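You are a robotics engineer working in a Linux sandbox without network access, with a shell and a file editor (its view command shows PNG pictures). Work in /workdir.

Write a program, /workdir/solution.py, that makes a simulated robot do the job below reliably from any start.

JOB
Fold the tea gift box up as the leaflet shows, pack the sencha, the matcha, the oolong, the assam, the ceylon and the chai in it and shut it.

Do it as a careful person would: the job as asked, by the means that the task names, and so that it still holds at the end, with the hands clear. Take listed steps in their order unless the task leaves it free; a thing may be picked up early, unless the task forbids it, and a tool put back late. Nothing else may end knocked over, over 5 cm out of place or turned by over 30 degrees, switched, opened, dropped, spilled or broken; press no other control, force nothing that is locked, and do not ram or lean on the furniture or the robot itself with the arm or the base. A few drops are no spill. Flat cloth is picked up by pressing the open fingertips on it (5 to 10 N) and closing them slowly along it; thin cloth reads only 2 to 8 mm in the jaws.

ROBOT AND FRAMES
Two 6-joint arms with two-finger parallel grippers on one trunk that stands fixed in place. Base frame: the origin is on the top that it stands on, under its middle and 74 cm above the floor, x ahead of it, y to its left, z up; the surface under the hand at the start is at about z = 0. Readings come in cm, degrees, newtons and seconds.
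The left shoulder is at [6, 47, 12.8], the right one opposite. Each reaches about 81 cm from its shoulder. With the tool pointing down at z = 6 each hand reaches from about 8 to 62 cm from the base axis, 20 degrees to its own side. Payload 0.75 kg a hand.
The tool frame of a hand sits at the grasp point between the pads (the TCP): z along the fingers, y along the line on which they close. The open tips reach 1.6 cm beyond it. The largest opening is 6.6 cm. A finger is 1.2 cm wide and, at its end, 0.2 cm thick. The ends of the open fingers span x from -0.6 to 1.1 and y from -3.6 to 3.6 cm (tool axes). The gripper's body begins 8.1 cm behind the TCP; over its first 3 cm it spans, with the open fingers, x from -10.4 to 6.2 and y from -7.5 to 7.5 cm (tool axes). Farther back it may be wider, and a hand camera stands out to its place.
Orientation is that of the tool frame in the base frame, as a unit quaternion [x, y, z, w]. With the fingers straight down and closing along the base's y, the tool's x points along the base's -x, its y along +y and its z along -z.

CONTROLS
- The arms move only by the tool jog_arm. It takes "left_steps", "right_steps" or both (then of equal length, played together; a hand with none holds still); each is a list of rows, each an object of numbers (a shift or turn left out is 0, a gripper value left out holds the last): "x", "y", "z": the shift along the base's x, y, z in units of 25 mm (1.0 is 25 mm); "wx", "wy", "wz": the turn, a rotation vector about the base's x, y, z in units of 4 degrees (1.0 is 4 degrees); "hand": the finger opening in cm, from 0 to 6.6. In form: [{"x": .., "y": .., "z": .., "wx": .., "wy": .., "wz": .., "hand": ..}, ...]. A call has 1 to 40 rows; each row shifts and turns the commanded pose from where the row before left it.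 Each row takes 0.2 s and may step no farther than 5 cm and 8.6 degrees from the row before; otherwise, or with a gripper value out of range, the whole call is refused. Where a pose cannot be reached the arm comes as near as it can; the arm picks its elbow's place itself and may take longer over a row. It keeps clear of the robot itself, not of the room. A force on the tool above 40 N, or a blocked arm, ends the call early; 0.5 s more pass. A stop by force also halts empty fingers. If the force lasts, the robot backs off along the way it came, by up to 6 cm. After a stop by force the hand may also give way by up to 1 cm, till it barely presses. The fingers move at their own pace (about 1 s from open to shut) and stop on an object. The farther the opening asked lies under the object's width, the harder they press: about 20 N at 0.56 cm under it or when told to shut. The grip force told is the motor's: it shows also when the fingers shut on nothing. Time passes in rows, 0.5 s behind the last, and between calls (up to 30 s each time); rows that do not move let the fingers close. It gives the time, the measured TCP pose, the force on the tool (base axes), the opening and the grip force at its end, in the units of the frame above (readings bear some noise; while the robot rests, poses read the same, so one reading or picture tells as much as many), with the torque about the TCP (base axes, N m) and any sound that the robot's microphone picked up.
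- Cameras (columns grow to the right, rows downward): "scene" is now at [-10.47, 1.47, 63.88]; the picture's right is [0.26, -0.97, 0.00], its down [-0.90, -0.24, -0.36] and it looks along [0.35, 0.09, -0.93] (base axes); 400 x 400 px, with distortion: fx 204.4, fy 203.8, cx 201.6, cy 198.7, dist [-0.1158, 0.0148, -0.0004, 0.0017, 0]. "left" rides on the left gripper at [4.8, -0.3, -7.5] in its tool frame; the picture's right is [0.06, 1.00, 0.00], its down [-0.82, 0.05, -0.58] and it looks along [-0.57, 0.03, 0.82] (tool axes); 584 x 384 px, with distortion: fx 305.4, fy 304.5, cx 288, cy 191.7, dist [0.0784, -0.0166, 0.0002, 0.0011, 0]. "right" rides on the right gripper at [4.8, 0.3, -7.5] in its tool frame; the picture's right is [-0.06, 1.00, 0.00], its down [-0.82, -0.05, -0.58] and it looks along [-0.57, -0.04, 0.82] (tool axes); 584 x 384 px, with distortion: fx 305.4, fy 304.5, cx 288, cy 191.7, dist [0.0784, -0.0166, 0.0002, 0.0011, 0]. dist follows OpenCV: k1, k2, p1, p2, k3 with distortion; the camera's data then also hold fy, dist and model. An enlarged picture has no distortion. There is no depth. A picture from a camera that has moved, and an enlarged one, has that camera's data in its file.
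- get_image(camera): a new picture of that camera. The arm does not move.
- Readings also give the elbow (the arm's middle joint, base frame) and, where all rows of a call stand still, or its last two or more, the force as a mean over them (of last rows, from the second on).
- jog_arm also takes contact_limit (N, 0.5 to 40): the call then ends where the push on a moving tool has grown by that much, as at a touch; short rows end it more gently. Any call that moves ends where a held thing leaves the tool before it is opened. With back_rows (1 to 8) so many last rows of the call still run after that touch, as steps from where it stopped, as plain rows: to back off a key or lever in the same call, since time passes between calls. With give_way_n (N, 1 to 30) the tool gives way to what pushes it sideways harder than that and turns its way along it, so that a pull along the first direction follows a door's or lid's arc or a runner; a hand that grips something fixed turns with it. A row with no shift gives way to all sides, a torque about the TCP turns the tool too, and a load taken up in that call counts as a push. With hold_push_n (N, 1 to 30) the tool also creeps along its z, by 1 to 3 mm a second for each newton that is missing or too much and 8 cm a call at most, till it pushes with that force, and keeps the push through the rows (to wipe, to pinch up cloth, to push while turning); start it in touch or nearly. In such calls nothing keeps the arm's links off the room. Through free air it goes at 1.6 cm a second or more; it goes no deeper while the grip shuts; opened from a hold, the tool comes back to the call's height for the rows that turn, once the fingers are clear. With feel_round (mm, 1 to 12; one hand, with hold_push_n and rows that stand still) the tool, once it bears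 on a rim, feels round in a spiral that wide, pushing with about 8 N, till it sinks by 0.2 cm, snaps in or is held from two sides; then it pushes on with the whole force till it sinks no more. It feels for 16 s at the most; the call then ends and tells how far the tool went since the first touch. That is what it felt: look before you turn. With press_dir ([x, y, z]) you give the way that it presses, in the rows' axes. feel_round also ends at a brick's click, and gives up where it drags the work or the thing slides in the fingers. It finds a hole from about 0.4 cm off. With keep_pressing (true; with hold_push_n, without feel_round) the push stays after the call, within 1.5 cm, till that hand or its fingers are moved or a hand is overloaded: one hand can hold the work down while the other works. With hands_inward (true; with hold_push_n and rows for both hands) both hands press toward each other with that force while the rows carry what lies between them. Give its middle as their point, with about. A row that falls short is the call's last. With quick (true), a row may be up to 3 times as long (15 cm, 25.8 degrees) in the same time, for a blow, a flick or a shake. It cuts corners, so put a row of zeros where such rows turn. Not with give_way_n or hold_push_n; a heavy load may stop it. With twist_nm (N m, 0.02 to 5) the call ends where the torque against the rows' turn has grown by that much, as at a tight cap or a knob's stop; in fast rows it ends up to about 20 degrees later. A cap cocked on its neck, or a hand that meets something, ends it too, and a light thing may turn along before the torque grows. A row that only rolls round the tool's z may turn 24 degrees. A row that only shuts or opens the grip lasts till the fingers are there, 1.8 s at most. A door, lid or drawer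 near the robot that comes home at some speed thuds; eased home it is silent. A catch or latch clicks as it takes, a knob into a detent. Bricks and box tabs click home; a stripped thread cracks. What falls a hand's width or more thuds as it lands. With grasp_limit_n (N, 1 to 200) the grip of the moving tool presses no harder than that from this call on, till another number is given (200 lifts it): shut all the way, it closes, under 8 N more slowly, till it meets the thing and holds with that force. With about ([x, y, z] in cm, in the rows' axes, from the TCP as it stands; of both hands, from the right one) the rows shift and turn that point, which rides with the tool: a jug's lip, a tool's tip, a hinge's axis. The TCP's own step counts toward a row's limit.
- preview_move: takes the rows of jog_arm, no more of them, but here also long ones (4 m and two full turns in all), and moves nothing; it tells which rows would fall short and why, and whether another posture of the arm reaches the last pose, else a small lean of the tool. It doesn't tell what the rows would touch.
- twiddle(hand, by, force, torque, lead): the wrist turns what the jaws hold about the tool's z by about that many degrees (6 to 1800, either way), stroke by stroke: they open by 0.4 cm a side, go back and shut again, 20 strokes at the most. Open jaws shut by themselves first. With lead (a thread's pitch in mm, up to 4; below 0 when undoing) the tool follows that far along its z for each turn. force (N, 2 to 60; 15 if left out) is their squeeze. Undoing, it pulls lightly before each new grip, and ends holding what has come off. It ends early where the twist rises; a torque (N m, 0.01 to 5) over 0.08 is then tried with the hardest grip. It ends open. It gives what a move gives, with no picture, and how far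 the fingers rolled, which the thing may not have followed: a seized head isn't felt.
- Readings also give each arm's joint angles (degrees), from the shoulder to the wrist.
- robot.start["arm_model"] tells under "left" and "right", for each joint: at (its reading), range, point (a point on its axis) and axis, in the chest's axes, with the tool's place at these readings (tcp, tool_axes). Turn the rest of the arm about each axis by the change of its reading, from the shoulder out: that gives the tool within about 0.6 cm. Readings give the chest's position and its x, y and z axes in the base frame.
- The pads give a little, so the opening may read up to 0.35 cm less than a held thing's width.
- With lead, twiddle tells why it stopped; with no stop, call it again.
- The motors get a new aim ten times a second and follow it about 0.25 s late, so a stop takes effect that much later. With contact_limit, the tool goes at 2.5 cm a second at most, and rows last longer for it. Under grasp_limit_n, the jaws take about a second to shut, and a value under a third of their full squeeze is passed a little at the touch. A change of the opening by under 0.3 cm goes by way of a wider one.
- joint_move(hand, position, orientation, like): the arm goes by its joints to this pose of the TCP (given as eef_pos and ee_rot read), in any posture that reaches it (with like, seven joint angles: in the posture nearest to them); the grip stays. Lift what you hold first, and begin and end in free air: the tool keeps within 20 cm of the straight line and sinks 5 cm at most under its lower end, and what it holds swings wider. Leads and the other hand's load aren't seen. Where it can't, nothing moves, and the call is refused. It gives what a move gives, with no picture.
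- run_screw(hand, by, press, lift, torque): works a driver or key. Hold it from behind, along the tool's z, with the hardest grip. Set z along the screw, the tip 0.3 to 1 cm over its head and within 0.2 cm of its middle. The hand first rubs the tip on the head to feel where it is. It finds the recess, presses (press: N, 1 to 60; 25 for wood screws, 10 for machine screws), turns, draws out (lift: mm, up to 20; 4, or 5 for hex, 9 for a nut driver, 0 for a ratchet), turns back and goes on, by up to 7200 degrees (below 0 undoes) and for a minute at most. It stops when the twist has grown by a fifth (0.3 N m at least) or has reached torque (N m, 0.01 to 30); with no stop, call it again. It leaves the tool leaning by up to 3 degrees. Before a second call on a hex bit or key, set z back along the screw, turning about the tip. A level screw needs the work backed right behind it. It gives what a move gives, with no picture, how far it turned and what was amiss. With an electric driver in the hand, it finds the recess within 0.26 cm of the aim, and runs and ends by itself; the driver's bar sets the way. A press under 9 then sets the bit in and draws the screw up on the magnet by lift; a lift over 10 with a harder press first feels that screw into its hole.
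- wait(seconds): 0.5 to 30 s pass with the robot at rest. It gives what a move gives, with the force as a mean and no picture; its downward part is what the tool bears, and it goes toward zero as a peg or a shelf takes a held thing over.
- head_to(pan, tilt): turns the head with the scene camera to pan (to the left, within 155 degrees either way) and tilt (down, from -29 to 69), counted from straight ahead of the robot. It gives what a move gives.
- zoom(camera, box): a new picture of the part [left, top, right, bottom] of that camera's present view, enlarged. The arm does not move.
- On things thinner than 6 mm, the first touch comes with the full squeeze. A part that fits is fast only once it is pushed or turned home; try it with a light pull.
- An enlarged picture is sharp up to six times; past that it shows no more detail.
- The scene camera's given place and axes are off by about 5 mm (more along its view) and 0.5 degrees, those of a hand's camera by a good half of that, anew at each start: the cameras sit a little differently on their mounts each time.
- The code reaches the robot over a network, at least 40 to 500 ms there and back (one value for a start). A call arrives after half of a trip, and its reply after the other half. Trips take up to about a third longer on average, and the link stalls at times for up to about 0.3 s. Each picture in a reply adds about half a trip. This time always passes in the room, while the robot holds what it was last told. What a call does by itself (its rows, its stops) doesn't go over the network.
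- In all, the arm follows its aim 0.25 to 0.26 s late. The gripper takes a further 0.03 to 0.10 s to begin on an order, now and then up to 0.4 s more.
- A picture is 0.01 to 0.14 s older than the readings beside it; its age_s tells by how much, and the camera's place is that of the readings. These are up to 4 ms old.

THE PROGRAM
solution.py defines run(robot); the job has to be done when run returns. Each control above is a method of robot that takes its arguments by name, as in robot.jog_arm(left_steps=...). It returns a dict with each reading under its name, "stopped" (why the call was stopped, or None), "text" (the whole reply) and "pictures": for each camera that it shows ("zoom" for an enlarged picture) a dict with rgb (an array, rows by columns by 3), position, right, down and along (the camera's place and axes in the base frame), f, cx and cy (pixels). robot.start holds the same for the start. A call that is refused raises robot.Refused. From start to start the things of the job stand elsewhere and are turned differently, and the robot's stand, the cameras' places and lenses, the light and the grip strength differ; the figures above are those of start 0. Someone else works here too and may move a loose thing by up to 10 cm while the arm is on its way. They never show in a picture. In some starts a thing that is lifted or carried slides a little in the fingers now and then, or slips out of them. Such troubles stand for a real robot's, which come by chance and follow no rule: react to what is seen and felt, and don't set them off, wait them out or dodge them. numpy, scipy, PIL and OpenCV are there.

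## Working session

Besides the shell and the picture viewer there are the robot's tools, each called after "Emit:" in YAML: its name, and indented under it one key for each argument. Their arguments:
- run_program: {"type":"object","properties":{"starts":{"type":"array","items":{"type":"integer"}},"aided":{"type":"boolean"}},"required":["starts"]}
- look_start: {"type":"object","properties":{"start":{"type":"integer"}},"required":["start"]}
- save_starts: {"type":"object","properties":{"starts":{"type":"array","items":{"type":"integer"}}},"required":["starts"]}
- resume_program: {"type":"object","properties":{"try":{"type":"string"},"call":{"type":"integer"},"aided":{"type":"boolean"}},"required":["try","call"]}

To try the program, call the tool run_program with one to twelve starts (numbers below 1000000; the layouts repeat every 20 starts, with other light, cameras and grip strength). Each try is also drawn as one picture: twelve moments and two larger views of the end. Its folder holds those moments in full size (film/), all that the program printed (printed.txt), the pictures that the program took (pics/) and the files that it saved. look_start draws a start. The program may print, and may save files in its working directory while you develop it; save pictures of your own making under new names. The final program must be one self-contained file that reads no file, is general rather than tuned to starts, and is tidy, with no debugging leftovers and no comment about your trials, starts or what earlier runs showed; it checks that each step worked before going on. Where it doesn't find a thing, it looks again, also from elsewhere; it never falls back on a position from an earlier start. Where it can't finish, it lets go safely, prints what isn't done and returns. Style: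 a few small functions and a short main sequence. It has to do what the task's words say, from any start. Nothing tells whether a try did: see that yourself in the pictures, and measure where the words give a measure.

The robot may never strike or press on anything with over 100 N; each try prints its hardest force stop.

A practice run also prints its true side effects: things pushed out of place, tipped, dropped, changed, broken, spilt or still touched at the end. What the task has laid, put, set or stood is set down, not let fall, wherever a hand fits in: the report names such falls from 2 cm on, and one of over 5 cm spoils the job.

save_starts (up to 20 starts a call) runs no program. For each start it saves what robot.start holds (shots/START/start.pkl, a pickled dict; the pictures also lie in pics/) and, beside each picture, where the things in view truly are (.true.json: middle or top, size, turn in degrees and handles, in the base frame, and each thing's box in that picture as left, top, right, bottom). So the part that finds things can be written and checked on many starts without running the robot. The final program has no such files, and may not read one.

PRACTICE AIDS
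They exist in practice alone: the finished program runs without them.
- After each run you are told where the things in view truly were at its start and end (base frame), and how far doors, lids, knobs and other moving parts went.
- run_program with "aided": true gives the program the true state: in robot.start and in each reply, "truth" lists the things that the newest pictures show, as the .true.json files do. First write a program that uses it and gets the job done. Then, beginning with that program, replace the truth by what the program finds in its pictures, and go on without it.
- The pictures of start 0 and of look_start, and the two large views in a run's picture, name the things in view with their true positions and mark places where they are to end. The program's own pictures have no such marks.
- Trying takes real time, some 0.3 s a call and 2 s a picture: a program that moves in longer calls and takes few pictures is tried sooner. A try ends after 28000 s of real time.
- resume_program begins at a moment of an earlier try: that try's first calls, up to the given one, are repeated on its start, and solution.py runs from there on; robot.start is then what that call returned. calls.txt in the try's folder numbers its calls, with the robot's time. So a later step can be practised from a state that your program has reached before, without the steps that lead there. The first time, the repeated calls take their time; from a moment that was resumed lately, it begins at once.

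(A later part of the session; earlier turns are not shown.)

```bash
cd /workdir && cat job.py
```

```text
# ---------------------------------------------------------------- folding

OTHER = {"left": "right", "right": "left"}
FORK = 3.2  # the jaws' opening when one finger goes under the card


def arc(start, end, gap=10):
    return np.linspace(start, end, int(np.ceil(abs(end - start) / gap)) + 1)


def bent(st, panel, angle):
    """Notes where a panel springs back to from this angle."""
    st.box[panel] = 0.62 * (angle - 15)


def get_ready(st):
    """Finds the blank, and learns from it how the cameras and the arms truly stand."""
    st.box.update(find_blank(st.overview))
    st.move({hand: [Leg(st.finger(hand, st.spot(hand, -3, 18, 14), 10, 15))] for hand in SIDE}, free=True)
    loose, spread = {"x": 0.7, "y": 0.7, "yaw": 2.0}, np.diag([0.01, 0.01, 0.8, 0.01, 0.01, 0.01]) ** 2
    st.box, st.scene_shift, _, _ = fit_box(st.box_view(), st.box, loose, spread)
    st.flat = st.frame()
    for x, y, z, tilt, swing, twist in ((-6, 11, 10, 10, 15, 15), (-4, 11, 6, 15, 40, 75), (-3, 11, 5, 35, 30, 20)):
        st.move({hand: [Leg(st.finger(hand, st.spot(hand, x, y, z), tilt, swing, twist))] for hand in SIDE}, free=True)
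        for hand in SIDE:
            st.calibrate(hand)


def aside(st, hand):
    """The way of a hand to its waiting place beside the box."""
    return st.over(hand, st.finger(hand, st.spot(hand, 2, 18, 10), 15, 30))


def hold_down(st, hand, x, y, ways=None, force=20, tilt=25):
    """Pins the card to the table with the shut fingers, while the other hand goes its way."""
    arm = st.arms[hand]
    down = st.finger(hand, st.spot(hand, x, y, CARD), tilt, 35, -12)
    way = st.over(hand, pose(1.2 * UP) @ down, width=0) + [Leg(down, step=0.6), Leg(down, -0.55 * force * UP)]
    st.move({hand: way, **(ways or {})})
    missing = force - arm.force[2]
    if missing > 4:
        st.move({hand: [Leg(down, arm.push - 0.6 * missing * UP)]})


def fork(st, hand, point, tilt=45, swing=32):
    """The pose of a leaning hand with its lower fingertip at the point."""
    return st.finger(hand, point, tilt, swing, offset=np.copysign(FORK / 2, tilt))


def grip_pose(st, hand, panel, spot, inward, twist=45, **angles):
    """The pose of a hand whose fingers point `inward` over a panel's edge and end at the spot (both in the flat blank).

    Of its two ways round, it is the one nearer to that twist."""
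    frame = st.frame(panel, **angles)
    jaws = turn(UP, st.box["yaw"] - SIDE[hand] * twist)[:, 1]
    return hand_pose(carry(frame, (*spot, CARD / 2)), frame[:3, :3] @ (*inward, 0), frame[:3, 2] * np.sign(frame[:3, 2] @ jaws))


def pinch(st, hand, grip, ways=None, opening=3.6):
    way = st.over(hand, pose(-4 * grip[:3, 2]) @ grip, width=opening) + [Leg(grip, step=1.2)]
    st.move({hand: way, **(ways or {})}, free=True)
    st.move({hand: [Leg(grip, width=0)] * 3})


def pinch_side(st, hand, ways=None):
    pinch(st, hand, grip_pose(st, hand, f"{hand} side", (0, SIDE[hand] * 10.5), (0, -SIDE[hand])), ways)


def bending(st, hand, panel, stages):
    """The way of a hand that holds a panel and takes it through these stages, each a set of creases' angles."""
    held = np.linalg.inv(st.frame(panel)) @ st.arms[hand].goal
    return [Leg(st.frame(panel, **angles) @ held, step=1) for angles in stages]


def let_go(st, hand, at=None):
    at = st.arms[hand].goal if at is None else at
    return [Leg(at, width=2)] * 3 + [Leg(pose(-4.5 * at[:3, 2]) @ at, step=2)]


def swung(st, hand, point, axis, angle):
    """The way of a hand that swings what it holds about a line, given in the box's axes."""
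    line = carry(st.frame(), point), st.frame()[:3, :3] @ axis
    return [Leg(turn_about(*line, a) @ st.arms[hand].goal, step=1.5) for a in arc(0, angle, 6)]


def slip_under(st, hand, under, lift):
    """The other hand lifts the card along the way `lift`, and lowers it again once this finger is under it."""
    other = OTHER[hand]
    before = pose(-3.5 * under[:3, 2] * (1, 1, 0.4)) @ under
    st.move({other: lift, hand: st.over(hand, before, 7, FORK)})
    st.hand_view(hand)
    st.move({hand: [Leg(under, step=0.8)]})
    lower = lift[:len(lift) // 3 - 1 if len(lift) > 2 else None:-1]
    st.move({other: lower + let_go(st, other, lower[-1].pose)})


def lift_ear(st, hand):
    """Bends a back ear off the table by the friction of a fingertip that pushes on its edge."""
    s, side, ear = SIDE[hand], f"{hand} side", f"{hand} back ear"
    edge, out = np.array([10.5, s * 11.86, 0]), unit([1, s * 1.85, 0])

    def at(point):
        return st.finger(hand, point, 20, 28.4, offset=OPEN / 2)

    floor = st.frame()
    hold_down(st, OTHER[hand], 3.5, 2.6, {hand: st.over(hand, at(carry(floor, edge + 0.5 * out + UP)), width=OPEN)}, 27)
    st.calibrate(hand)
    st.move({hand: [Leg(at(carry(floor, edge + 0.45 * out + 0.05 * UP)), step=0.3),
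                    Leg(at(carry(floor, edge - 0.1 * out)), -floor[:3, :3] @ out * 8, 0.3)]})
    touch = carry(np.linalg.inv(floor), st.arms[hand].tip(s * OPEN / 2))
    log('   touch', touch, (touch - edge) @ out)
    frames = [st.frame(ear, **{side: a, ear: b}) for a, b in ((0, 0), (6, 16), (7, 30), (7, 42))]
    st.move({hand: [Leg(at(carry(f, touch + 0.2 * UP) - 0.2 * UP), -23 * f[:3, :3] @ out, 0.25) for f in frames]})
    st.move({hand: [Leg(pose(floor[:3, :3] @ out * 1.5) @ st.arms[hand].goal, step=0.5),
                    Leg(fork(st, hand, st.spot(hand, 11.8, 13.8, 1.5), swing=45), width=FORK)]}, free=True)
    st.box[ear] = 15
    st.look([ear])


def fold_over(st, hand, panel, x, edge, most, swing=32):
    """The finger under a side or wing presses it over that far; it springs back by a good third."""
    way = []
    for angle in arc(max(12, st.box[panel] - 5), most):
        point = carry(st.frame(panel, **{panel: angle}), (x, SIDE[hand] * (edge - 0.95), -0.25))
        way.append(Leg(fork(st, hand, point, np.interp(angle, (45, 100, 160), (45, 25, 20)), swing), step=0.7))
    st.move({hand: way})
    end = st.arms[hand].goal
    st.move({hand: [Leg(end)] * 7 + [Leg(pose(st.frame()[:3, :3] @ (0, 2.5 * SIDE[hand], 4.5)) @ end, step=1.2)]})
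    bent(st, panel, most)


def wedge_side(st, hand):
    """Slides a fingertip under the raised ear to the side's corner, and bends the side up from there."""
    st.calibrate(hand)
    path = ((10.9, 12.9, 0.1), (9.4, 11.6, 0.05), (5.8, 11.5, 0.1))
    st.move({hand: [Leg(fork(st, hand, st.spot(hand, *point), swing=45), step=0.5) for point in path]})
    fold_over(st, hand, f"{hand} side", 5.3, 12.35, 65, swing=45)


def shift_box(st, hand, y, yaw, back=1.4):
    """Slides the box by the side that the hand holds to that y and yaw, with its flap that far back from where it lay."""
    def drawn_back(frame):
        flap = carry(np.linalg.inv(st.flat) @ frame, [(27, 6, 0), (27, -6, 0)])[:, 0].max()
        return pose((27 - back - flap, 0, 0)) @ frame

    held = np.linalg.inv(st.frame()) @ st.arms[hand].goal
    frames = [drawn_back(st.frame(y=st.box["y"] + t * (y - st.box["y"]), yaw=st.box["yaw"] + t * (yaw - st.box["yaw"])))
              for t in (0, 0.5, 1)]
    st.move({hand: [Leg(frame @ held, step=1.2) for frame in frames]})
    st.box.update(x=frames[-1][0, 3], y=y, yaw=yaw)
    st.look(moved=0.7)


def seesaw(st, hand):
    """Pins a flat side to the table while the other hand swings the floor up, so that it stands up a little after."""
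    other = OTHER[hand]
    hold_down(st, hand, 0, 9.8, tilt=33)
    way = swung(st, other, (0, SIDE[hand] * 8.15, CARD / 2), (SIDE[other], 0, 0), 46)
    st.move({other: way + way[-1:] * 6})
    st.move({hand: st.over(hand, fork(st, hand, st.spot(hand, 4.5, 15, 3.5)), 4, FORK)})
    st.move({other: way[::-1]})
    bent(st, f"{hand} side", 45)
    st.look([f"{hand} side"], moved=0.7)


def fold_side(st, hand, most=162):
    side = f"{hand} side"
    st.look([side])
    _, y, z = carry(np.linalg.inv(st.frame()) @ st.frame(side), (0, SIDE[hand] * 12.5, 0))
    y, z = abs(y), max(z - 1.1, 0.55)
    st.move({hand: [Leg(fork(st, hand, st.spot(hand, 1, y + 1.8, z + up)), step=1.5) for up in (2, 0)]}, free=True)
    st.settle(hand, 0.2)
    st.move({hand: [Leg(fork(st, hand, st.spot(hand, 1, y - 0.4, z)), step=0.7)]})
    fold_over(st, hand, side, 1, 12.5, most)
    st.look([side])


def straighten_ear(st, hand):
    ear, side = f"{hand} back ear", f"{hand} side"
    pinch(st, hand, grip_pose(st, hand, ear, (9.2, SIDE[hand] * 10.7), (0, -SIDE[hand]), 0))
    way = bending(st, hand, ear, [{side: a, ear: b} for a, b in ((70, 5), (86, 0), (86, -22), (86, -22), (86, -22), (86, -22), (70, 0))])
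    st.move({hand: way + let_go(st, hand, way[-1].pose)})
    st.box[ear] = 0


def fold_ear(st, hand, end, most=150):
    """Pinches an ear from above and twists it in, well past the square."""
    ear, side, ahead = f"{hand} {end} ear", f"{hand} side", 1 if end == "back" else -1
    st.move({OTHER[hand]: aside(st, OTHER[hand])})
    st.move({hand: st.over(hand, st.finger(hand, st.spot(hand, 8 * ahead, 8.3, 7.5), -10 * ahead, 90, 90 - 89 * ahead))}, free=True)
    hold_down(st, OTHER[hand], 16.5 + 2.5 * ahead, 3)
    st.look([side])
    st.box[side] = min(st.box[side] + 8, 86)
    pinch(st, hand, grip_pose(st, hand, ear, (ahead * 9.2, SIDE[hand] * 10.7), (0.17 * ahead, -SIDE[hand]), 90 - 90 * ahead))
    way = bending(st, hand, ear, [{side: 86, ear: a} for a in (*arc(st.box[ear], most, 14), *[most] * 8, *arc(most, 92, 14))])
    st.move({hand: way + let_go(st, hand, way[-1].pose)})
    bent(st, ear, most)
    st.look([ear, side])


def raise_front(st):
    """Raises the front wall, and creases the rim above it by a twist of the pinched inner wall."""
    pinch_side(st, "right", {"left": aside(st, "left")})
    lift = [Leg(pose(st.frame()[:3, :3] @ (0, z ** 2 / 30, z)) @ st.arms["right"].goal, step=1.2) for z in (0, 1.2, 2.4, 3.6)]
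    slip_under(st, "left", fork(st, "left", st.spot("left", -15.2, 2.5, 0.4), -45, 90), lift)
    hold_down(st, "right", 3, 3)
    way = []
    for angle in arc(10, 90):
        point = carry(st.frame("front", front=angle), (np.interp(angle, (60, 90), (-14.8, -13)), 4.2, -0.1))
        way.append(Leg(fork(st, "left", point, np.interp(angle, (45, 90), (-45, -8)), 90), step=0.8))
    st.move({"left": way})
    grips = [grip_pose(st, "left", "inner", (-12.6, 4.2), (1, 0), 90, front=a, rim=b / 10, inner=b)
             for a, b in ((88, 0), (75, 15), (60, 38), (45, 65), (35, 90), (25, 110), (40, 65))]
    st.move({"left": [Leg(pose(st.frame()[:3, 0] * 1.2) @ grips[0], step=0.8), Leg(grips[0], step=0.4, width=0)] + [Leg(grips[0])] * 3})
    way = [Leg(grip, step=0.6) for grip in grips]
    st.move({"left": way[:-1] + way[-2:-1] * 8 + way[-1:] + let_go(st, "left", grips[-1])})
    st.box.update(front=42, inner=60)
    st.look(["front", "inner"])


def roll_front(st):
    """One finger rolls the inner wall over the ears while the other backs the front wall; then they pinch."""
    def between_tips(outer, inner):
        (x, z), (dx, dz) = outer, np.subtract(inner, outer)
        width = np.hypot(dx, dz)
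        return st.finger("left", st.spot("left", x, 4.2, z), -np.degrees(np.arctan2(dz, dx)), 90, offset=-width / 2), width

    def on_inner(front, roll, reach):
        rim = np.interp(roll, (60, 125, 150, 180), (0, 15, 50, 85))
        frame = st.frame("inner", front=front, rim=rim, inner=roll - rim)
        return carry(np.linalg.inv(st.frame()) @ frame, (-11.8 - reach, 0, -0.1))[[0, 2]]

    way = []
    for front, roll in ((st.box["front"] - 10, st.box["inner"] - 20), (st.box["front"], st.box["inner"]), (65, 65), (85, 70)):
        inner = on_inner(front, roll, 3.0)
        at, width = between_tips(inner - (3.1, 2.5), inner)
        way.append(Leg(at, step=0.8, width=width))
    st.move({"left": st.over("left", way[0].pose, 9, way[0].width)})
    for roll, height, reach in ((80, 3.9, 3), (92, 3.8, 3), (105, 3.6, 3), (120, 3.3, 3.1), (135, 2.8, 3.2),
                                (150, 2.2, 3.3), (165, 1.6, 3.4), (180, 1.4, 3.4)):
        at, width = between_tips((-6.8, height), on_inner(90, roll, reach))
        way.append(Leg(at, -UP * 4 * np.sin(np.radians(roll)), 0.4, width - 0.4 * roll / 180))
    st.move({"left": way[1:] + [Leg(at, width=0)] * 6 + [Leg(at, -12 * UP)] * 3})
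    st.move({"left": let_go(st, "left")})
    st.box.update(front=90, rim=90, inner=90)
    st.look(["front", "inner"])


def fold_sides(st):
    lift_ear(st, "left")
    wedge_side(st, "left")
    fold_side(st, "left")
    pinch_side(st, "left", {"right": aside(st, "right")})
    shift_box(st, "left", 15.5, -15, 1.7)
    seesaw(st, "right")
    shift_box(st, "left", 15.5, -15)
    st.move({"left": let_go(st, "left")})
    hold_down(st, "left", 2, 2.6)
    fold_side(st, "right")
```

```bash
cd /workdir && cat base.py arm.py
```

```text
from collections import namedtuple

import cv2
import numpy as np
from scipy.linalg import block_diag
from scipy.ndimage import gaussian_filter1d, map_coordinates, maximum_filter1d
from scipy.optimize import least_squares
from scipy.spatial.transform import Rotation

SIDE = {"left": 1, "right": -1}
UP = np.array([0.0, 0.0, 1.0])

# ---------------------------------------------------------------- geometry


def unit(v):
    return np.asarray(v, float) / np.linalg.norm(v)


def turn(axis, degrees):
    return cv2.Rodrigues(unit(axis) * np.radians(degrees))[0]


def pose(position, axes=np.eye(3)):
    frame = np.eye(4)
    frame[:3, :3], frame[:3, 3] = axes, position
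    return frame


def turn_about(point, axis, degrees):
    axes = turn(axis, degrees)
    return pose(point - axes @ point, axes)


def carry(frame, points):
    return np.asarray(points, float) @ frame[:3, :3].T + frame[:3, 3]


def nudge(six, pivot):
    """A shift (cm) and a turn (rotation vector, degrees) about the pivot."""
    axes = cv2.Rodrigues(np.radians(six[3:]))[0]
    return pose(six[:3] + pivot - axes @ pivot, axes)


def between(start, end):
    """The shift and turn that take one pose to another."""
    return np.r_[end[:3, 3] - start[:3, 3], Rotation.from_matrix(end[:3, :3] @ start[:3, :3].T).as_rotvec(degrees=True)]


# ---------------------------------------------------------------- the arms

JOINTS = [0, 1, 3, 4, 5, 6]  # the third of the seven readings is no joint
LAG = np.array([0.2, 0.55, 0.55, 0.4, 0.45, 0.25])  # degrees that friction keeps each joint behind its aim
STIFFNESS = np.array([1.2, 4.5, 4.5, 2.0, 3.0, 1.0])  # N m per degree
PLAY = np.diag([0.08, 0.08, 0.08, 0.4, 0.4, 0.3]) ** 2  # how far the hand strays from its calibration
TIP = np.array([0.39, 0.0, 1.56])  # the middle of the shut fingers' end, in the tool frame
OPEN = 6.6

# A stretch of a hand's way: the tool's true pose at its end, its push there (N), cm a row, the jaws' opening.
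Leg = namedtuple("Leg", "pose push step width", defaults=(np.zeros(3), 4.0, None))


class Failure(Exception):
    """A step of the job can't be done."""


def finger_edges(width):
    """Points on the fingers' outlines as the hand camera sees them, the edges' directions and the finger's side."""
    lines = [((0.88, 0, 1.55), (-0.1, 0, 1.57)), ((-0.1, 0, 1.57), (-1.6, 0.41, -2.5)),
             ((1.49, 1.51, -1.5), (0.88, 0.2, 1.55))]
    rows = [(((1 - t) * a + t * b + (0, width / 2, 0)) * (1, s, 1), (b - a) * (1, s, 1), s)
            for s in (1, -1) for a, b in np.array(lines) for t in np.linspace(0.15, 0.85, 10)]
    return map(np.array, zip(*rows))


def camera_mount(view, tool, width):
    """The hand camera's place in the tool frame, found from where the fingers show."""
    mount = np.linalg.inv(tool) @ view.place
    points, along, side = finger_edges(width)
    shift = np.zeros(3)
    for reach in (25, 10, 4):
        at, on, *moved = (view.pixels(points + d, pose(shift) @ mount) for d in (0, 0.01 * along, *(-0.01 * np.eye(3))))
        normal = (on - at) @ [[0, 1], [-1, 0]] * side[:, None]
        normal /= np.linalg.norm(normal, axis=1, keepdims=True)
        steps = np.arange(-reach, reach + 1)
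        light = sample(view.light, at[:, None] + steps[None, :, None] * normal[:, None])
        rise = np.maximum(np.diff(light), 0) * (light[:, :-1] < 0.5)
        peak = rise * (np.abs(np.arange(2 * reach) - rise.argmax(1)[:, None]) <= 2)
        off = peak @ (steps[:-1] + 0.5) / (peak.sum(1) + 1e-9)
        slopes = np.stack([((m - at) * normal).sum(1) / 0.01 for m in moved], 1)
        good = peak.sum(1) > 0.1
        shift += least_squares(lambda d: np.r_[(slopes @ d - off)[good], (shift + d) / 0.3], np.zeros(3), loss="cauchy").x
    return pose(shift) @ mount


class Arm:
    """One arm: where its hand truly is, and which aims take it along a way."""

    def __init__(self, hand, start):
        self.hand, self.side = hand, SIDE[hand]
        model = start["arm_model"][hand]
        self.zero, self.range, self.axes, self.points = (
            np.array(model[k], float)[JOINTS] for k in ("at", "range", "axis", "point"))
        self.points += start["chest position"]
        self.range[2, 0] = 15  # the elbow is never quite stretched
        self.home = pose(np.add(model["tcp"], start["chest position"]),
                         Rotation.from_matrix(np.transpose(model["tool_axes"])).as_matrix())
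        self.bias = np.zeros(9)  # of the six joints and of the arm's foot
        self.bias_spread = np.diag([1.2, 1.2, 1.2, 2.5, 2, 2.5, 0.9, 0.9, 0.3]) ** 2
        self.stray = np.zeros(6)
        self.sag = np.array([0, -0.5, -0.45, 0, -0.15, 0])  # degrees that its weight takes each joint off its aim
        self.read(start)
        self.restart()
        self.mount = camera_mount(View(start["pictures"][hand]), self.reading, self.width)

    def chain(self, joints):
        """The tool's pose at these joint angles, and how each joint shifts and turns it (per degree)."""
        frame, axes, points = np.eye(4), [], []
        for axis, point, angle in zip(self.axes, self.points, joints - self.zero):
            axes.append(frame[:3, :3] @ axis)
            points.append(carry(frame, point))
            frame = frame @ turn_about(point, axis, angle)
        tool = frame @ self.home
        return tool, np.hstack([np.radians(np.cross(axes, tool[:3, 3] - points)), axes]).T

    def solve(self, target, joints):
        """The joint angles near the given ones that put the tool at the target."""
        weight = np.array([1, 1, 1, 0.3, 0.3, 0.3])
        for _ in range(40):
            tool, slopes = self.chain(joints)
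            miss, slopes = between(tool, target) * weight, slopes * weight[:, None]
            if np.abs(miss).max() < 0.004:
                break
            step = np.linalg.solve(slopes.T @ slopes + 2e-4 * np.eye(6), slopes.T @ miss)
            joints = np.clip(joints + step / max(1, np.abs(step).max() / 15), *self.range.T)
        return joints

    def true_pose(self, joints):
        tool = pose(self.bias[6:]) @ self.chain(joints + self.bias[:6])[0]
        return nudge(self.stray, tool[:3, 3]) @ tool

    def joints_for(self, target, joints):
        target = pose(-self.bias[6:]) @ nudge(-self.stray, target[:3, 3]) @ target
        return self.solve(target, joints + self.bias[:6]) - self.bias[:6]

    def read(self, reply):
        self.reading = pose(reply[self.hand + "_eef_pos"], Rotation.from_quat(reply[self.hand + "_ee_rot"]).as_matrix())
        self.joints = self.solve(self.reading, np.array(reply[self.hand + "_joint angles"])[JOINTS])
        self.tool = self.true_pose(self.joints)
        self.width = reply[self.hand + "_width"]
        self.force = np.array(reply[self.hand + "_wrist_force"])

    def row(self, target, push):
        """The row that takes the tool to this true pose, pushing with that force, in spite of friction."""
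        wish = self.joints_for(target, self.wish)
        lean = np.degrees(self.chain(wish)[1][:3].T @ push) / 100 / STIFFNESS
        self.drag = np.clip(self.drag + (wish + lean - self.wish - self.lean) / 0.12, -1, 1)
        self.wish, self.lean, self.goal, self.push = wish, lean, target, push
        step = between(self.aim, self.chain(wish + lean + LAG * self.drag + self.sag)[0])
        step /= max(1, np.linalg.norm(step[:3]) / 4.9, np.linalg.norm(step[3:]) / 8.5)
        self.aim = nudge(step, self.aim[:3, 3]) @ self.aim
        return dict(zip(("x", "y", "z", "wx", "wy", "wz"), (step / [2.5, 2.5, 2.5, 4, 4, 4]).tolist()))

    def rows(self, way):
        rows = []
        for leg in way:
            start, push = self.goal, self.push
            span = between(start, leg.pose)
            count = max(np.linalg.norm(span[:3]) / leg.step, np.linalg.norm(span[3:]) / 7,
                        np.linalg.norm(leg.push - push) / 7, 0.01)
            for t in np.linspace(0, 1, int(np.ceil(count)) + 1)[1:]:
                row = self.row(nudge(span * t, start[:3, 3]) @ start, push + t * (leg.push - push))
                rows.append(row if leg.width is None else row | {"hand": float(leg.width)})
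        return rows

    def restart(self):
        """Goes on from where the arm stands."""
        self.aim, self.goal, self.wish = self.reading, self.tool, self.joints
        self.push, self.lean, self.drag = np.zeros(3), np.zeros(6), np.zeros(6)

    def learn_sag(self):
        """After a move through free air: aims off by what the joints fell short."""
        self.sag = np.clip(self.sag + 0.5 * np.clip(self.wish - self.joints, -0.6, 0.6), -1.5, 1.5)

    def tip(self, offset=0.0):
        return carry(self.tool, TIP + (0, offset, 0))


def hand_pose(tip, pointing, closing, offset=0.0):
    """The tool's pose with the fingers' end (or a point `offset` beside it) at `tip`."""
    z = unit(pointing)
    y = unit(closing - z * np.dot(closing, z))
    axes = np.column_stack([np.cross(y, z), y, z])
    return pose(tip - axes @ (TIP + (0, offset, 0)), axes)


class Station:
    """The robot with its two arms, and what is known of the box."""

    def __init__(self, robot):
        self.robot = robot
        self.arms = {hand: Arm(hand, robot.start) for hand in SIDE}
        self.overview = View(robot.start["pictures"]["scene"])
        self.scene_shift = np.eye(4)
        self.box = {name: 0.0 for name in NAMES[1:]}

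    def take(self, reply):
        for arm in self.arms.values():
            arm.read(reply)
        return reply

    def frame(self, panel="floor", **angles):
        """Where a panel is, or where it would be with these creases folded so."""
        return panel_frames({**self.box, **angles})[panel]

    def spot(self, hand, x, y, z):
        """A point given in the box's axes, with y counted toward the hand's own side."""
        return carry(self.frame(), (x, SIDE[hand] * y, z))

    def finger(self, hand, tip, tilt, swing, twist=None, offset=0.0):
        """The hand's pose with its fingers' end at `tip`.

        It leans by `tilt` toward its own side, turned by `swing` toward the lid. The jaws' line is turned
        by `twist` in the same way; `offset` picks a point on it, outward from the middle."""
        s = SIDE[hand]
        lean, jaws = (turn(UP, self.box["yaw"] - s * a)[:, 1] for a in (swing, swing if twist is None else twist))
        pointing = -UP * np.cos(np.radians(tilt)) - s * lean * np.sin(np.radians(tilt))
        return hand_pose(tip, pointing, jaws, s * offset)

    def over(self, hand, target, height=7.0, width=None):
        """A way up, across at that height and down to the target."""
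        def raised(at):
            return pose(UP * max(0.0, height + 3.3 * abs(at[2, 1]) - carry(at, TIP)[2])) @ at

        start, end = raised(self.arms[hand].goal), raised(target)
        half_turn = [Leg(self.finger(hand, (carry(start, TIP) + carry(end, TIP)) / 2, 0, 0, 90))]
        return [Leg(start), *half_turn * int(start[:3, 0] @ end[:3, 0] < -0.6), Leg(end, width=width), Leg(target, step=3)]

    def move(self, ways, free=False, **options):
        """Takes hands along their ways, side by side. With `free` they end in free air.

        Tells whether a touch that the options ask for ended the move."""
        rows = {hand: self.arms[hand].rows(way) for hand, way in ways.items()}
        count = max(map(len, rows.values()))
        for first in range(0, count, 40):
            steps = {hand + "_steps": (row + [{"x": 0}] * count)[:count][first:first + 40] for hand, row in rows.items()}
            reply = self.take(self.robot.jog_arm(**steps, **options))
            if reply["stopped"] or "out of reach" in reply["text"]:
                holds = {hand: [Leg(arm.goal, arm.push)] for hand, arm in self.arms.items() if hand not in ways and arm.push.any()}
                for arm in self.arms.values():
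                    arm.restart()
                if not (reply["stopped"] and "contact_limit" in options):
                    raise Failure("a move was stopped")
                if holds:
                    self.move(holds)
                return True
        if free:
            for hand in ways:
                self.arms[hand].learn_sag()
        return False

    def settle(self, hand, within=0.12):
        """Corrects a hand that stands in free air till it is at its goal."""
        arm = self.arms[hand]
        for _ in range(2):
            if np.linalg.norm(arm.tool[:3, 3] - arm.goal[:3, 3]) > within:
                self.move({hand: [Leg(arm.goal)]}, free=True)

    def hand_view(self, hand):
        arm = self.arms[hand]
        view = View(self.robot.get_image(camera=hand)["pictures"][hand])
        view.place = arm.tool @ arm.mount
        return view

    def scene_view(self, points):
        """An enlarged picture of the part of the scene that holds these points."""
        pixels = self.overview.pixels(points, self.scene_shift @ self.overview.place)
        middle, half = (pixels.max(0) + pixels.min(0)) / 2, np.ptp(pixels, axis=0).max() / 2 + 6
        box = np.clip(np.r_[middle - half, middle + half], 0, np.tile(self.overview.light.shape[::-1], 2))
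        return View(self.robot.zoom(camera="scene", box=box.astype(int).tolist())["pictures"]["zoom"], self.scene_shift)

    def box_view(self):
        frames = panel_frames(self.box)
        return self.scene_view(np.vstack([carry(frames[n], np.pad(PANELS[n][3], ((0, 0), (0, 1)))) for n in NAMES]))

    def look(self, panels=(), moved=0.4):
        """Finds anew where the box lies and how far these panels are folded."""
        loose = {"x": moved, "y": moved, "yaw": 4 * moved, **{name: 10.0 for name in panels}}
        self.box, _, quality, _ = fit_box(self.box_view(), self.box, loose)
        return quality

    def calibrate(self, hand):
        """Learns from the blank in the hand's picture how the arm truly stands."""
        arm = self.arms[hand]
        arm.stray = np.zeros(6)
        view = self.hand_view(hand)
        view.place = arm.true_pose(arm.joints) @ arm.mount
        tool = arm.true_pose(arm.joints)
        slopes = np.hstack([arm.chain(arm.joints)[1], np.eye(6)[:, :3]])
        spread = slopes @ arm.bias_spread @ slopes.T + PLAY
        _, shift, quality, left = fit_box(view, self.box, {}, spread, tool[:3, 3])
        seen = shift @ tool
        gain = arm.bias_spread @ slopes.T @ np.linalg.inv(spread)
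        arm.bias += gain @ between(tool, seen)
        arm.bias_spread -= gain @ (spread - left) @ gain.T
        arm.stray = between(arm.true_pose(arm.joints), seen)
        arm.tool = seen
        arm.goal = arm.true_pose(arm.wish)
        return quality, between(tool, seen), arm.stray
```

```bash
cd /workdir && cat vis.py find.py
```

```text
# ---------------------------------------------------------------- the box

CARD = 0.3


def mirrored(half):
    """The whole outline of a panel from its left half."""
    return half + [(x, -y) for x, y in half[::-1]]


def box_panels():
    """name: (parent, point on the crease, its axis, outline in the flat blank).

    Box axes: x toward the lid, y to the left. The outline's closing edge is the crease."""
    fore, aft = (0, 1, 0), (0, -1, 0)
    panels = {
        "floor": (None, (0, 0), fore, mirrored([(-6.65, 8.15), (6.65, 8.15)])),
        "front": ("floor", (-6.65, 0), fore, mirrored([(-6.65, 8.15), (-11.15, 8.15)])),
        "rim": ("front", (-11.15, 0), fore, mirrored([(-11.15, 7.75), (-11.8, 7.75)])),
        "inner": ("rim", (-11.8, 0), fore, mirrored(
            [(-11.8, 7.75), (-15.95, 7.45), (-15.95, 6.15), (-16.25, 5.95), (-16.25, 2.8), (-15.95, 2.6)])),
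        "back": ("floor", (6.65, 0), aft, mirrored([(6.65, 8.07), (11.15, 8.07)])),
        "lid": ("back", (11.15, 0), aft, mirrored([(11.15, 7.7), (23.4, 7.7)])),
        "flap": ("lid", (23.4, 0), aft, mirrored([(23.4, 7.1), (27.0, 6.0)])),
    }
    pairs = {
        "side": ("floor", (0, 8.15), None, [(-6.3, 8.15), (-6.3, 12.5), (6.3, 12.5), (6.3, 8.15)]),
        "front ear": ("side", (-6.3, 0), fore,
                      [(-6.3, 8.35), (-12.05, 8.35), (-12.05, 11.3), (-10.1, 12.35), (-6.3, 12.35)]),
        "back ear": ("side", (6.3, 0), aft, [(6.3, 8.35), (11.45, 8.35), (11.45, 11.35), (9.6, 12.35), (6.3, 12.35)]),
        "wing": ("lid", (0, 7.7), None, [(11.65, 7.7), (11.9, 8.45), (12.4, 9.2), (13.3, 10.0), (14.45, 10.7),
                                         (15.75, 11.3), (21.25, 11.3), (22.6, 7.7)]),
    }
    for hand, s in SIDE.items():
        for name, (parent, (x, y), axis, outline) in pairs.items():
            parent = f"{hand} side" if parent == "side" else parent
            panels[f"{hand} {name}"] = (parent, (x, s * y), axis or (s, 0, 0), [(u, s * v) for u, v in outline])
    return panels


PANELS = box_panels()
NAMES = list(PANELS)
SLOTS = [[(-6.13, s * 2.6), (-6.13, s * 6.2), (-5.68, s * 6.2), (-5.68, s * 2.6)] for s in (1, -1)]


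def panel_frames(state):
    """Where each panel is: 4x4 maps from the flat blank to the table."""
    frames = {}
    for name, (parent, point, axis, _) in PANELS.items():
        if parent is None:
            frames[name] = pose([state["x"], state["y"], 0], turn(UP, state["yaw"]))
        else:
            frames[name] = frames[parent] @ turn_about([*point, CARD / 2], axis, state[name])
    return frames


def inside(outline, xy):
    """Which of the points lie in the polygon."""
    a = np.array(outline, float)
    b = np.roll(a, -1, 0)
    x, y = xy[:, :1], xy[:, 1:2]
    cross = a[:, 0] + (y - a[:, 1]) * (b[:, 0] - a[:, 0]) / (b[:, 1] - a[:, 1] + 1e-12)
    return (((a[:, 1] > y) != (b[:, 1] > y)) & (x < cross)).sum(1) % 2 == 1


def cut_edges(gap=0.35):
    """Points along the cut edges of the blank: their panel, place and outward direction."""
    found = []
    rings = [(name, PANELS[name][3]) for name in NAMES] + [("floor", slot) for slot in SLOTS]
    for name, ring in rings:
        for a, b in zip(np.array(ring), np.roll(ring, -1, 0)):
            count = max(1, int(np.linalg.norm(b - a) / gap))
            found += [(NAMES.index(name), a + (b - a) * (k + 0.5) / count, s * unit([b[1] - a[1], a[0] - b[0]]))
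                      for k in range(count) for s in (1, -1)]
    panel, point, out = map(np.array, zip(*found))

    def on_card(xy):
        return np.any([inside(PANELS[n][3], xy) for n in NAMES], 0) & ~np.any([inside(s, xy) for s in SLOTS], 0)

    keep = on_card(point - 0.05 * out) & ~on_card(point + 0.05 * out)
    return panel[keep], point[keep], out[keep]


EDGE_PANEL, EDGE_POINT, EDGE_OUT = cut_edges()

# ---------------------------------------------------------------- seeing


class View:
    """A picture with its camera; `place` maps the camera's axes to the table."""

    def __init__(self, picture, shift=np.eye(4)):
        self.rgb = picture["rgb"]
        axes = Rotation.from_matrix(np.column_stack([picture[k] for k in ("right", "down", "along")])).as_matrix()
        self.place = shift @ pose(picture["position"], axes)
        self.lens = np.array([[picture["f"], 0, picture["cx"]], [0, picture.get("fy", picture["f"]), picture["cy"]],
                              [0, 0, 1]], float)
        self.dist = np.array(picture.get("dist", np.zeros(5)), float)
        grey = cv2.GaussianBlur(self.rgb.astype(np.float32) @ np.float32([0.2, 0.35, 0.45]), (0, 0), 0.7)
        self.light = grey / np.percentile(grey, 95)
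        dark = cv2.morphologyEx((self.light < 0.2).astype(np.uint8), cv2.MORPH_OPEN, np.ones((9, 9), np.uint8))
        self.clear = cv2.erode(1 - dark, np.ones((7, 7), np.uint8), borderValue=0).astype(np.float32)

    def pixels(self, points, place=None):
        p = carry(np.linalg.inv(self.place if place is None else place), points)
        xy = np.clip(p[..., :2] / np.maximum(p[..., 2:], 0.1), -1.6, 1.6)
        x, y, r2 = xy[..., 0], xy[..., 1], (xy ** 2).sum(-1)
        k1, k2, p1, p2, k3 = self.dist
        scale = 1 + r2 * (k1 + r2 * (k2 + r2 * k3))
        bent = np.stack([x * scale + 2 * p1 * x * y + p2 * (r2 + 2 * x * x),
                         y * scale + p1 * (r2 + 2 * y * y) + 2 * p2 * x * y], -1)
        return bent * np.diag(self.lens)[:2] + self.lens[:2, 2]

    def on_plane(self, pixels, height):
        xy = cv2.undistortPoints(np.array(pixels, float).reshape(-1, 1, 2), self.lens, self.dist)[:, 0]
        rays = np.column_stack([xy, np.ones(len(xy))]) @ self.place[:3, :3].T
        return self.place[:3, 3] + rays * (height - self.place[2, 3]) / rays[:, 2:]


def sample(image, pixels):
    return map_coordinates(image, [pixels[..., 1], pixels[..., 0]], order=1, cval=0.0)


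def visible_edges(state, eye):
    """The cut edges that the box doesn't hide from the eye: their numbers, and which face shows."""
    frames = panel_frames(state)
    stack = np.array([frames[n] for n in NAMES])
    eyes = np.array([carry(np.linalg.inv(f), eye) for f in stack])
    level = np.where(eyes[EDGE_PANEL, 2] > CARD / 2, CARD, 0.0)
    flat = np.column_stack([EDGE_POINT, level])
    points = np.einsum("nij,nj->ni", stack[EDGE_PANEL, :3, :3], flat) + stack[EDGE_PANEL, :3, 3]
    seen = np.abs(eyes[EDGE_PANEL, 2] - level) > 0.08 * np.linalg.norm(points - eye, axis=1)
    seen &= (EDGE_PANEL != NAMES.index("flap")) | (EDGE_POINT[:, 0] < 25.5) | (points[:, 2] > 2)  # under the leaflet
    for k, name in enumerate(NAMES):
        local = carry(np.linalg.inv(stack[k]), points)
        for face in (0, CARD):
            share = (face - local[:, 2]) / (eyes[k, 2] - local[:, 2] + 1e-9)
            hit = local + share[:, None] * (eyes[k] - local)
            seen &= ~((share > 0.004) & (share < 1) & (EDGE_PANEL != k) & inside(PANELS[name][3], hit))
    return np.flatnonzero(seen), level[seen]


def edge_pixels(view, state, place, which, level):
    """Where these edge points show in the view, and the outward direction there."""
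    frames = panel_frames(state)
    stack = np.array([frames[n] for n in NAMES])[EDGE_PANEL[which]]
    along = EDGE_OUT[which] @ [[0, 1], [-1, 0]]
    flat = np.stack([np.column_stack([EDGE_POINT[which] + 0.1 * d, level]) for d in (0, along, EDGE_OUT[which])])
    at, on, out = view.pixels(np.einsum("nij,knj->kni", stack[:, :3, :3], flat) + stack[:, :3, 3], place)
    normal = (on - at) @ [[0, 1], [-1, 0]]
    normal /= np.linalg.norm(normal, axis=1, keepdims=True) + 1e-9
    return at, normal * np.sign(((out - at) * normal).sum(1, keepdims=True))


def edge_strength(view, at, normal, reach):
    """How sharply the picture turns darker outward, pixel by pixel along each normal."""
    steps = np.arange(-reach - 1, reach + 2)
    path = at[:, None] + steps[None, :, None] * normal[:, None]
    light, clear = sample(view.light, path), sample(view.clear, path)
    drop = (light[:, :-2] - light[:, 2:]) / (light[:, :-2] + light[:, 2:] + 0.25)
    return drop * (clear[:, 1:-1] > 0.99), clear[:, reach + 1] > 0.99


def fit_box(view, state, loose, spread=None, pivot=None):
    """Lays the box's cut edges on the picture.

    `loose` tells how far each named value of the state may be off, `spread` (6x6) how far the camera may be
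    shifted and turned (cm, degrees) about `pivot`. Gives the state, the camera's correction, the share of the
    edges that were found, and the values' covariance."""
    keys = list(loose)
    pivot = view.place[:3, 3] if pivot is None else pivot
    root = block_diag(np.linalg.cholesky(np.eye(6) * 1e-8 if spread is None else spread), *loose.values())

    def unpack(z):
        v = root @ z
        return {**state, **{k: state[k] + d for k, d in zip(keys, v[6:])}}, nudge(v[:6], pivot)

    def linearised(z):
        now, shift = unpack(z)
        edges = visible_edges(now, (shift @ view.place)[:3, 3])
        at, normal = edge_pixels(view, now, shift @ view.place, *edges)
        half = np.array(view.light.shape[::-1]) / 2
        near = (np.abs(at - half) < half + 60).all(1)
        slopes = []
        for step in np.eye(len(z)) * 0.01:
            now, shift = unpack(z + step)
            slopes.append(((edge_pixels(view, now, shift @ view.place, *edges)[0] - at) * normal).sum(1) / 0.01)
        return at[near], normal[near], np.array(slopes).T[near]

    def search(z, scale):
        at, normal, slopes = linearised(z)
        reach = int(np.clip(2.5 * scale * np.percentile(np.linalg.norm(slopes, axis=1), 80), 4, 60))
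        drop = np.clip(edge_strength(view, at, normal, reach)[0], 0, 0.12)
        drop = gaussian_filter1d(maximum_filter1d(drop, 1 + 2 * (reach // 12), axis=1), 0.7 + reach / 20, axis=1)
        tries = np.random.default_rng(0).normal(size=(4000, len(z))) * scale
        offsets = np.clip(np.rint(tries @ slopes.T).astype(int), -reach, reach) + reach
        score = drop[np.arange(len(at)), offsets].sum(1) - 0.05 * ((z + tries) ** 2).sum(1)
        return z + tries[np.argsort(-score)[:4]]

    def polish(z):
        for reach in (12, 8, 5, 3, 3):
            at, normal, slopes = linearised(z)
            drop, clear = edge_strength(view, at, normal, reach)
            steps = np.arange(-reach, reach + 1)
            best = np.clip((np.minimum(drop, 0.1 + 0.2 * drop) * (1 - 0.4 * np.abs(steps) / reach)).argmax(1), 1, 2 * reach - 1)
            a, b, c = (drop[np.arange(len(at)), best + k] for k in (-1, 0, 1))
            off = steps[best] + np.clip((a - c) / (2 * (a - 2 * b + c) - 1e-9), -1, 1)
            move = np.zeros(len(z))
            for _ in range(6):
                weight = (b > 0.025) / (1 + ((off - slopes @ move) / max(0.8, reach / 4)) ** 2) ** 2 / 4
                info = slopes.T @ (slopes * weight[:, None]) + np.eye(len(z))
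                move = np.linalg.solve(info, slopes.T @ (weight * off) - z)
            z = z + move
        found = (b > 0.025) & (np.abs(off - slopes @ move) < 1.2)
        return found.sum() - 0.3 * (clear & ~found).sum() - z @ z / 2, z, found.sum(), clear.sum(), info

    zero = np.zeros(len(root))
    starts = [zero] + [search(z, 0.3)[0] for z in search(zero, 1.0)]
    _, z, found, shown, info = max(map(polish, starts), key=lambda result: result[0])
    return (*unpack(z), (int(found), int(shown)), root @ np.linalg.inv(info) @ root.T)


def find_blank(view):
    """Roughly where the flat blank lies: its outline is slid and turned over a plan of the table."""
    cell, span = 0.5, 60
    grid = np.stack(np.meshgrid(np.arange(-30, 80, cell), np.arange(-60, 60, cell), [CARD], indexing="ij"), -1)[:, :, 0]
    plan = sample(np.clip(view.light, 0.4, 1.1), view.pixels(grid)).astype(np.float32)
    rises = np.gradient(cv2.GaussianBlur(plan, (0, 0), 1.2))
    best = []
    for yaw in range(-45, 46, 3):
        axes = turn(UP, yaw)[:2, :2]
        rows, columns = (np.rint(EDGE_POINT @ axes.T / cell).astype(int) + span).T
        score = 0
        for rise, out in zip(rises, (EDGE_OUT @ axes.T).T):
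            outline = np.zeros((2 * span + 1, 2 * span + 1), np.float32)
            np.add.at(outline, (rows, columns), -out)
            score = score + cv2.filter2D(np.clip(rise, -0.04, 0.04), -1, outline, borderType=cv2.BORDER_CONSTANT)
        best.append((score.max(), yaw, *grid[np.unravel_index(score.argmax(), score.shape)][:2]))
    _, yaw, x, y = max(best)
    return {"x": x, "y": y, "yaw": yaw}
```

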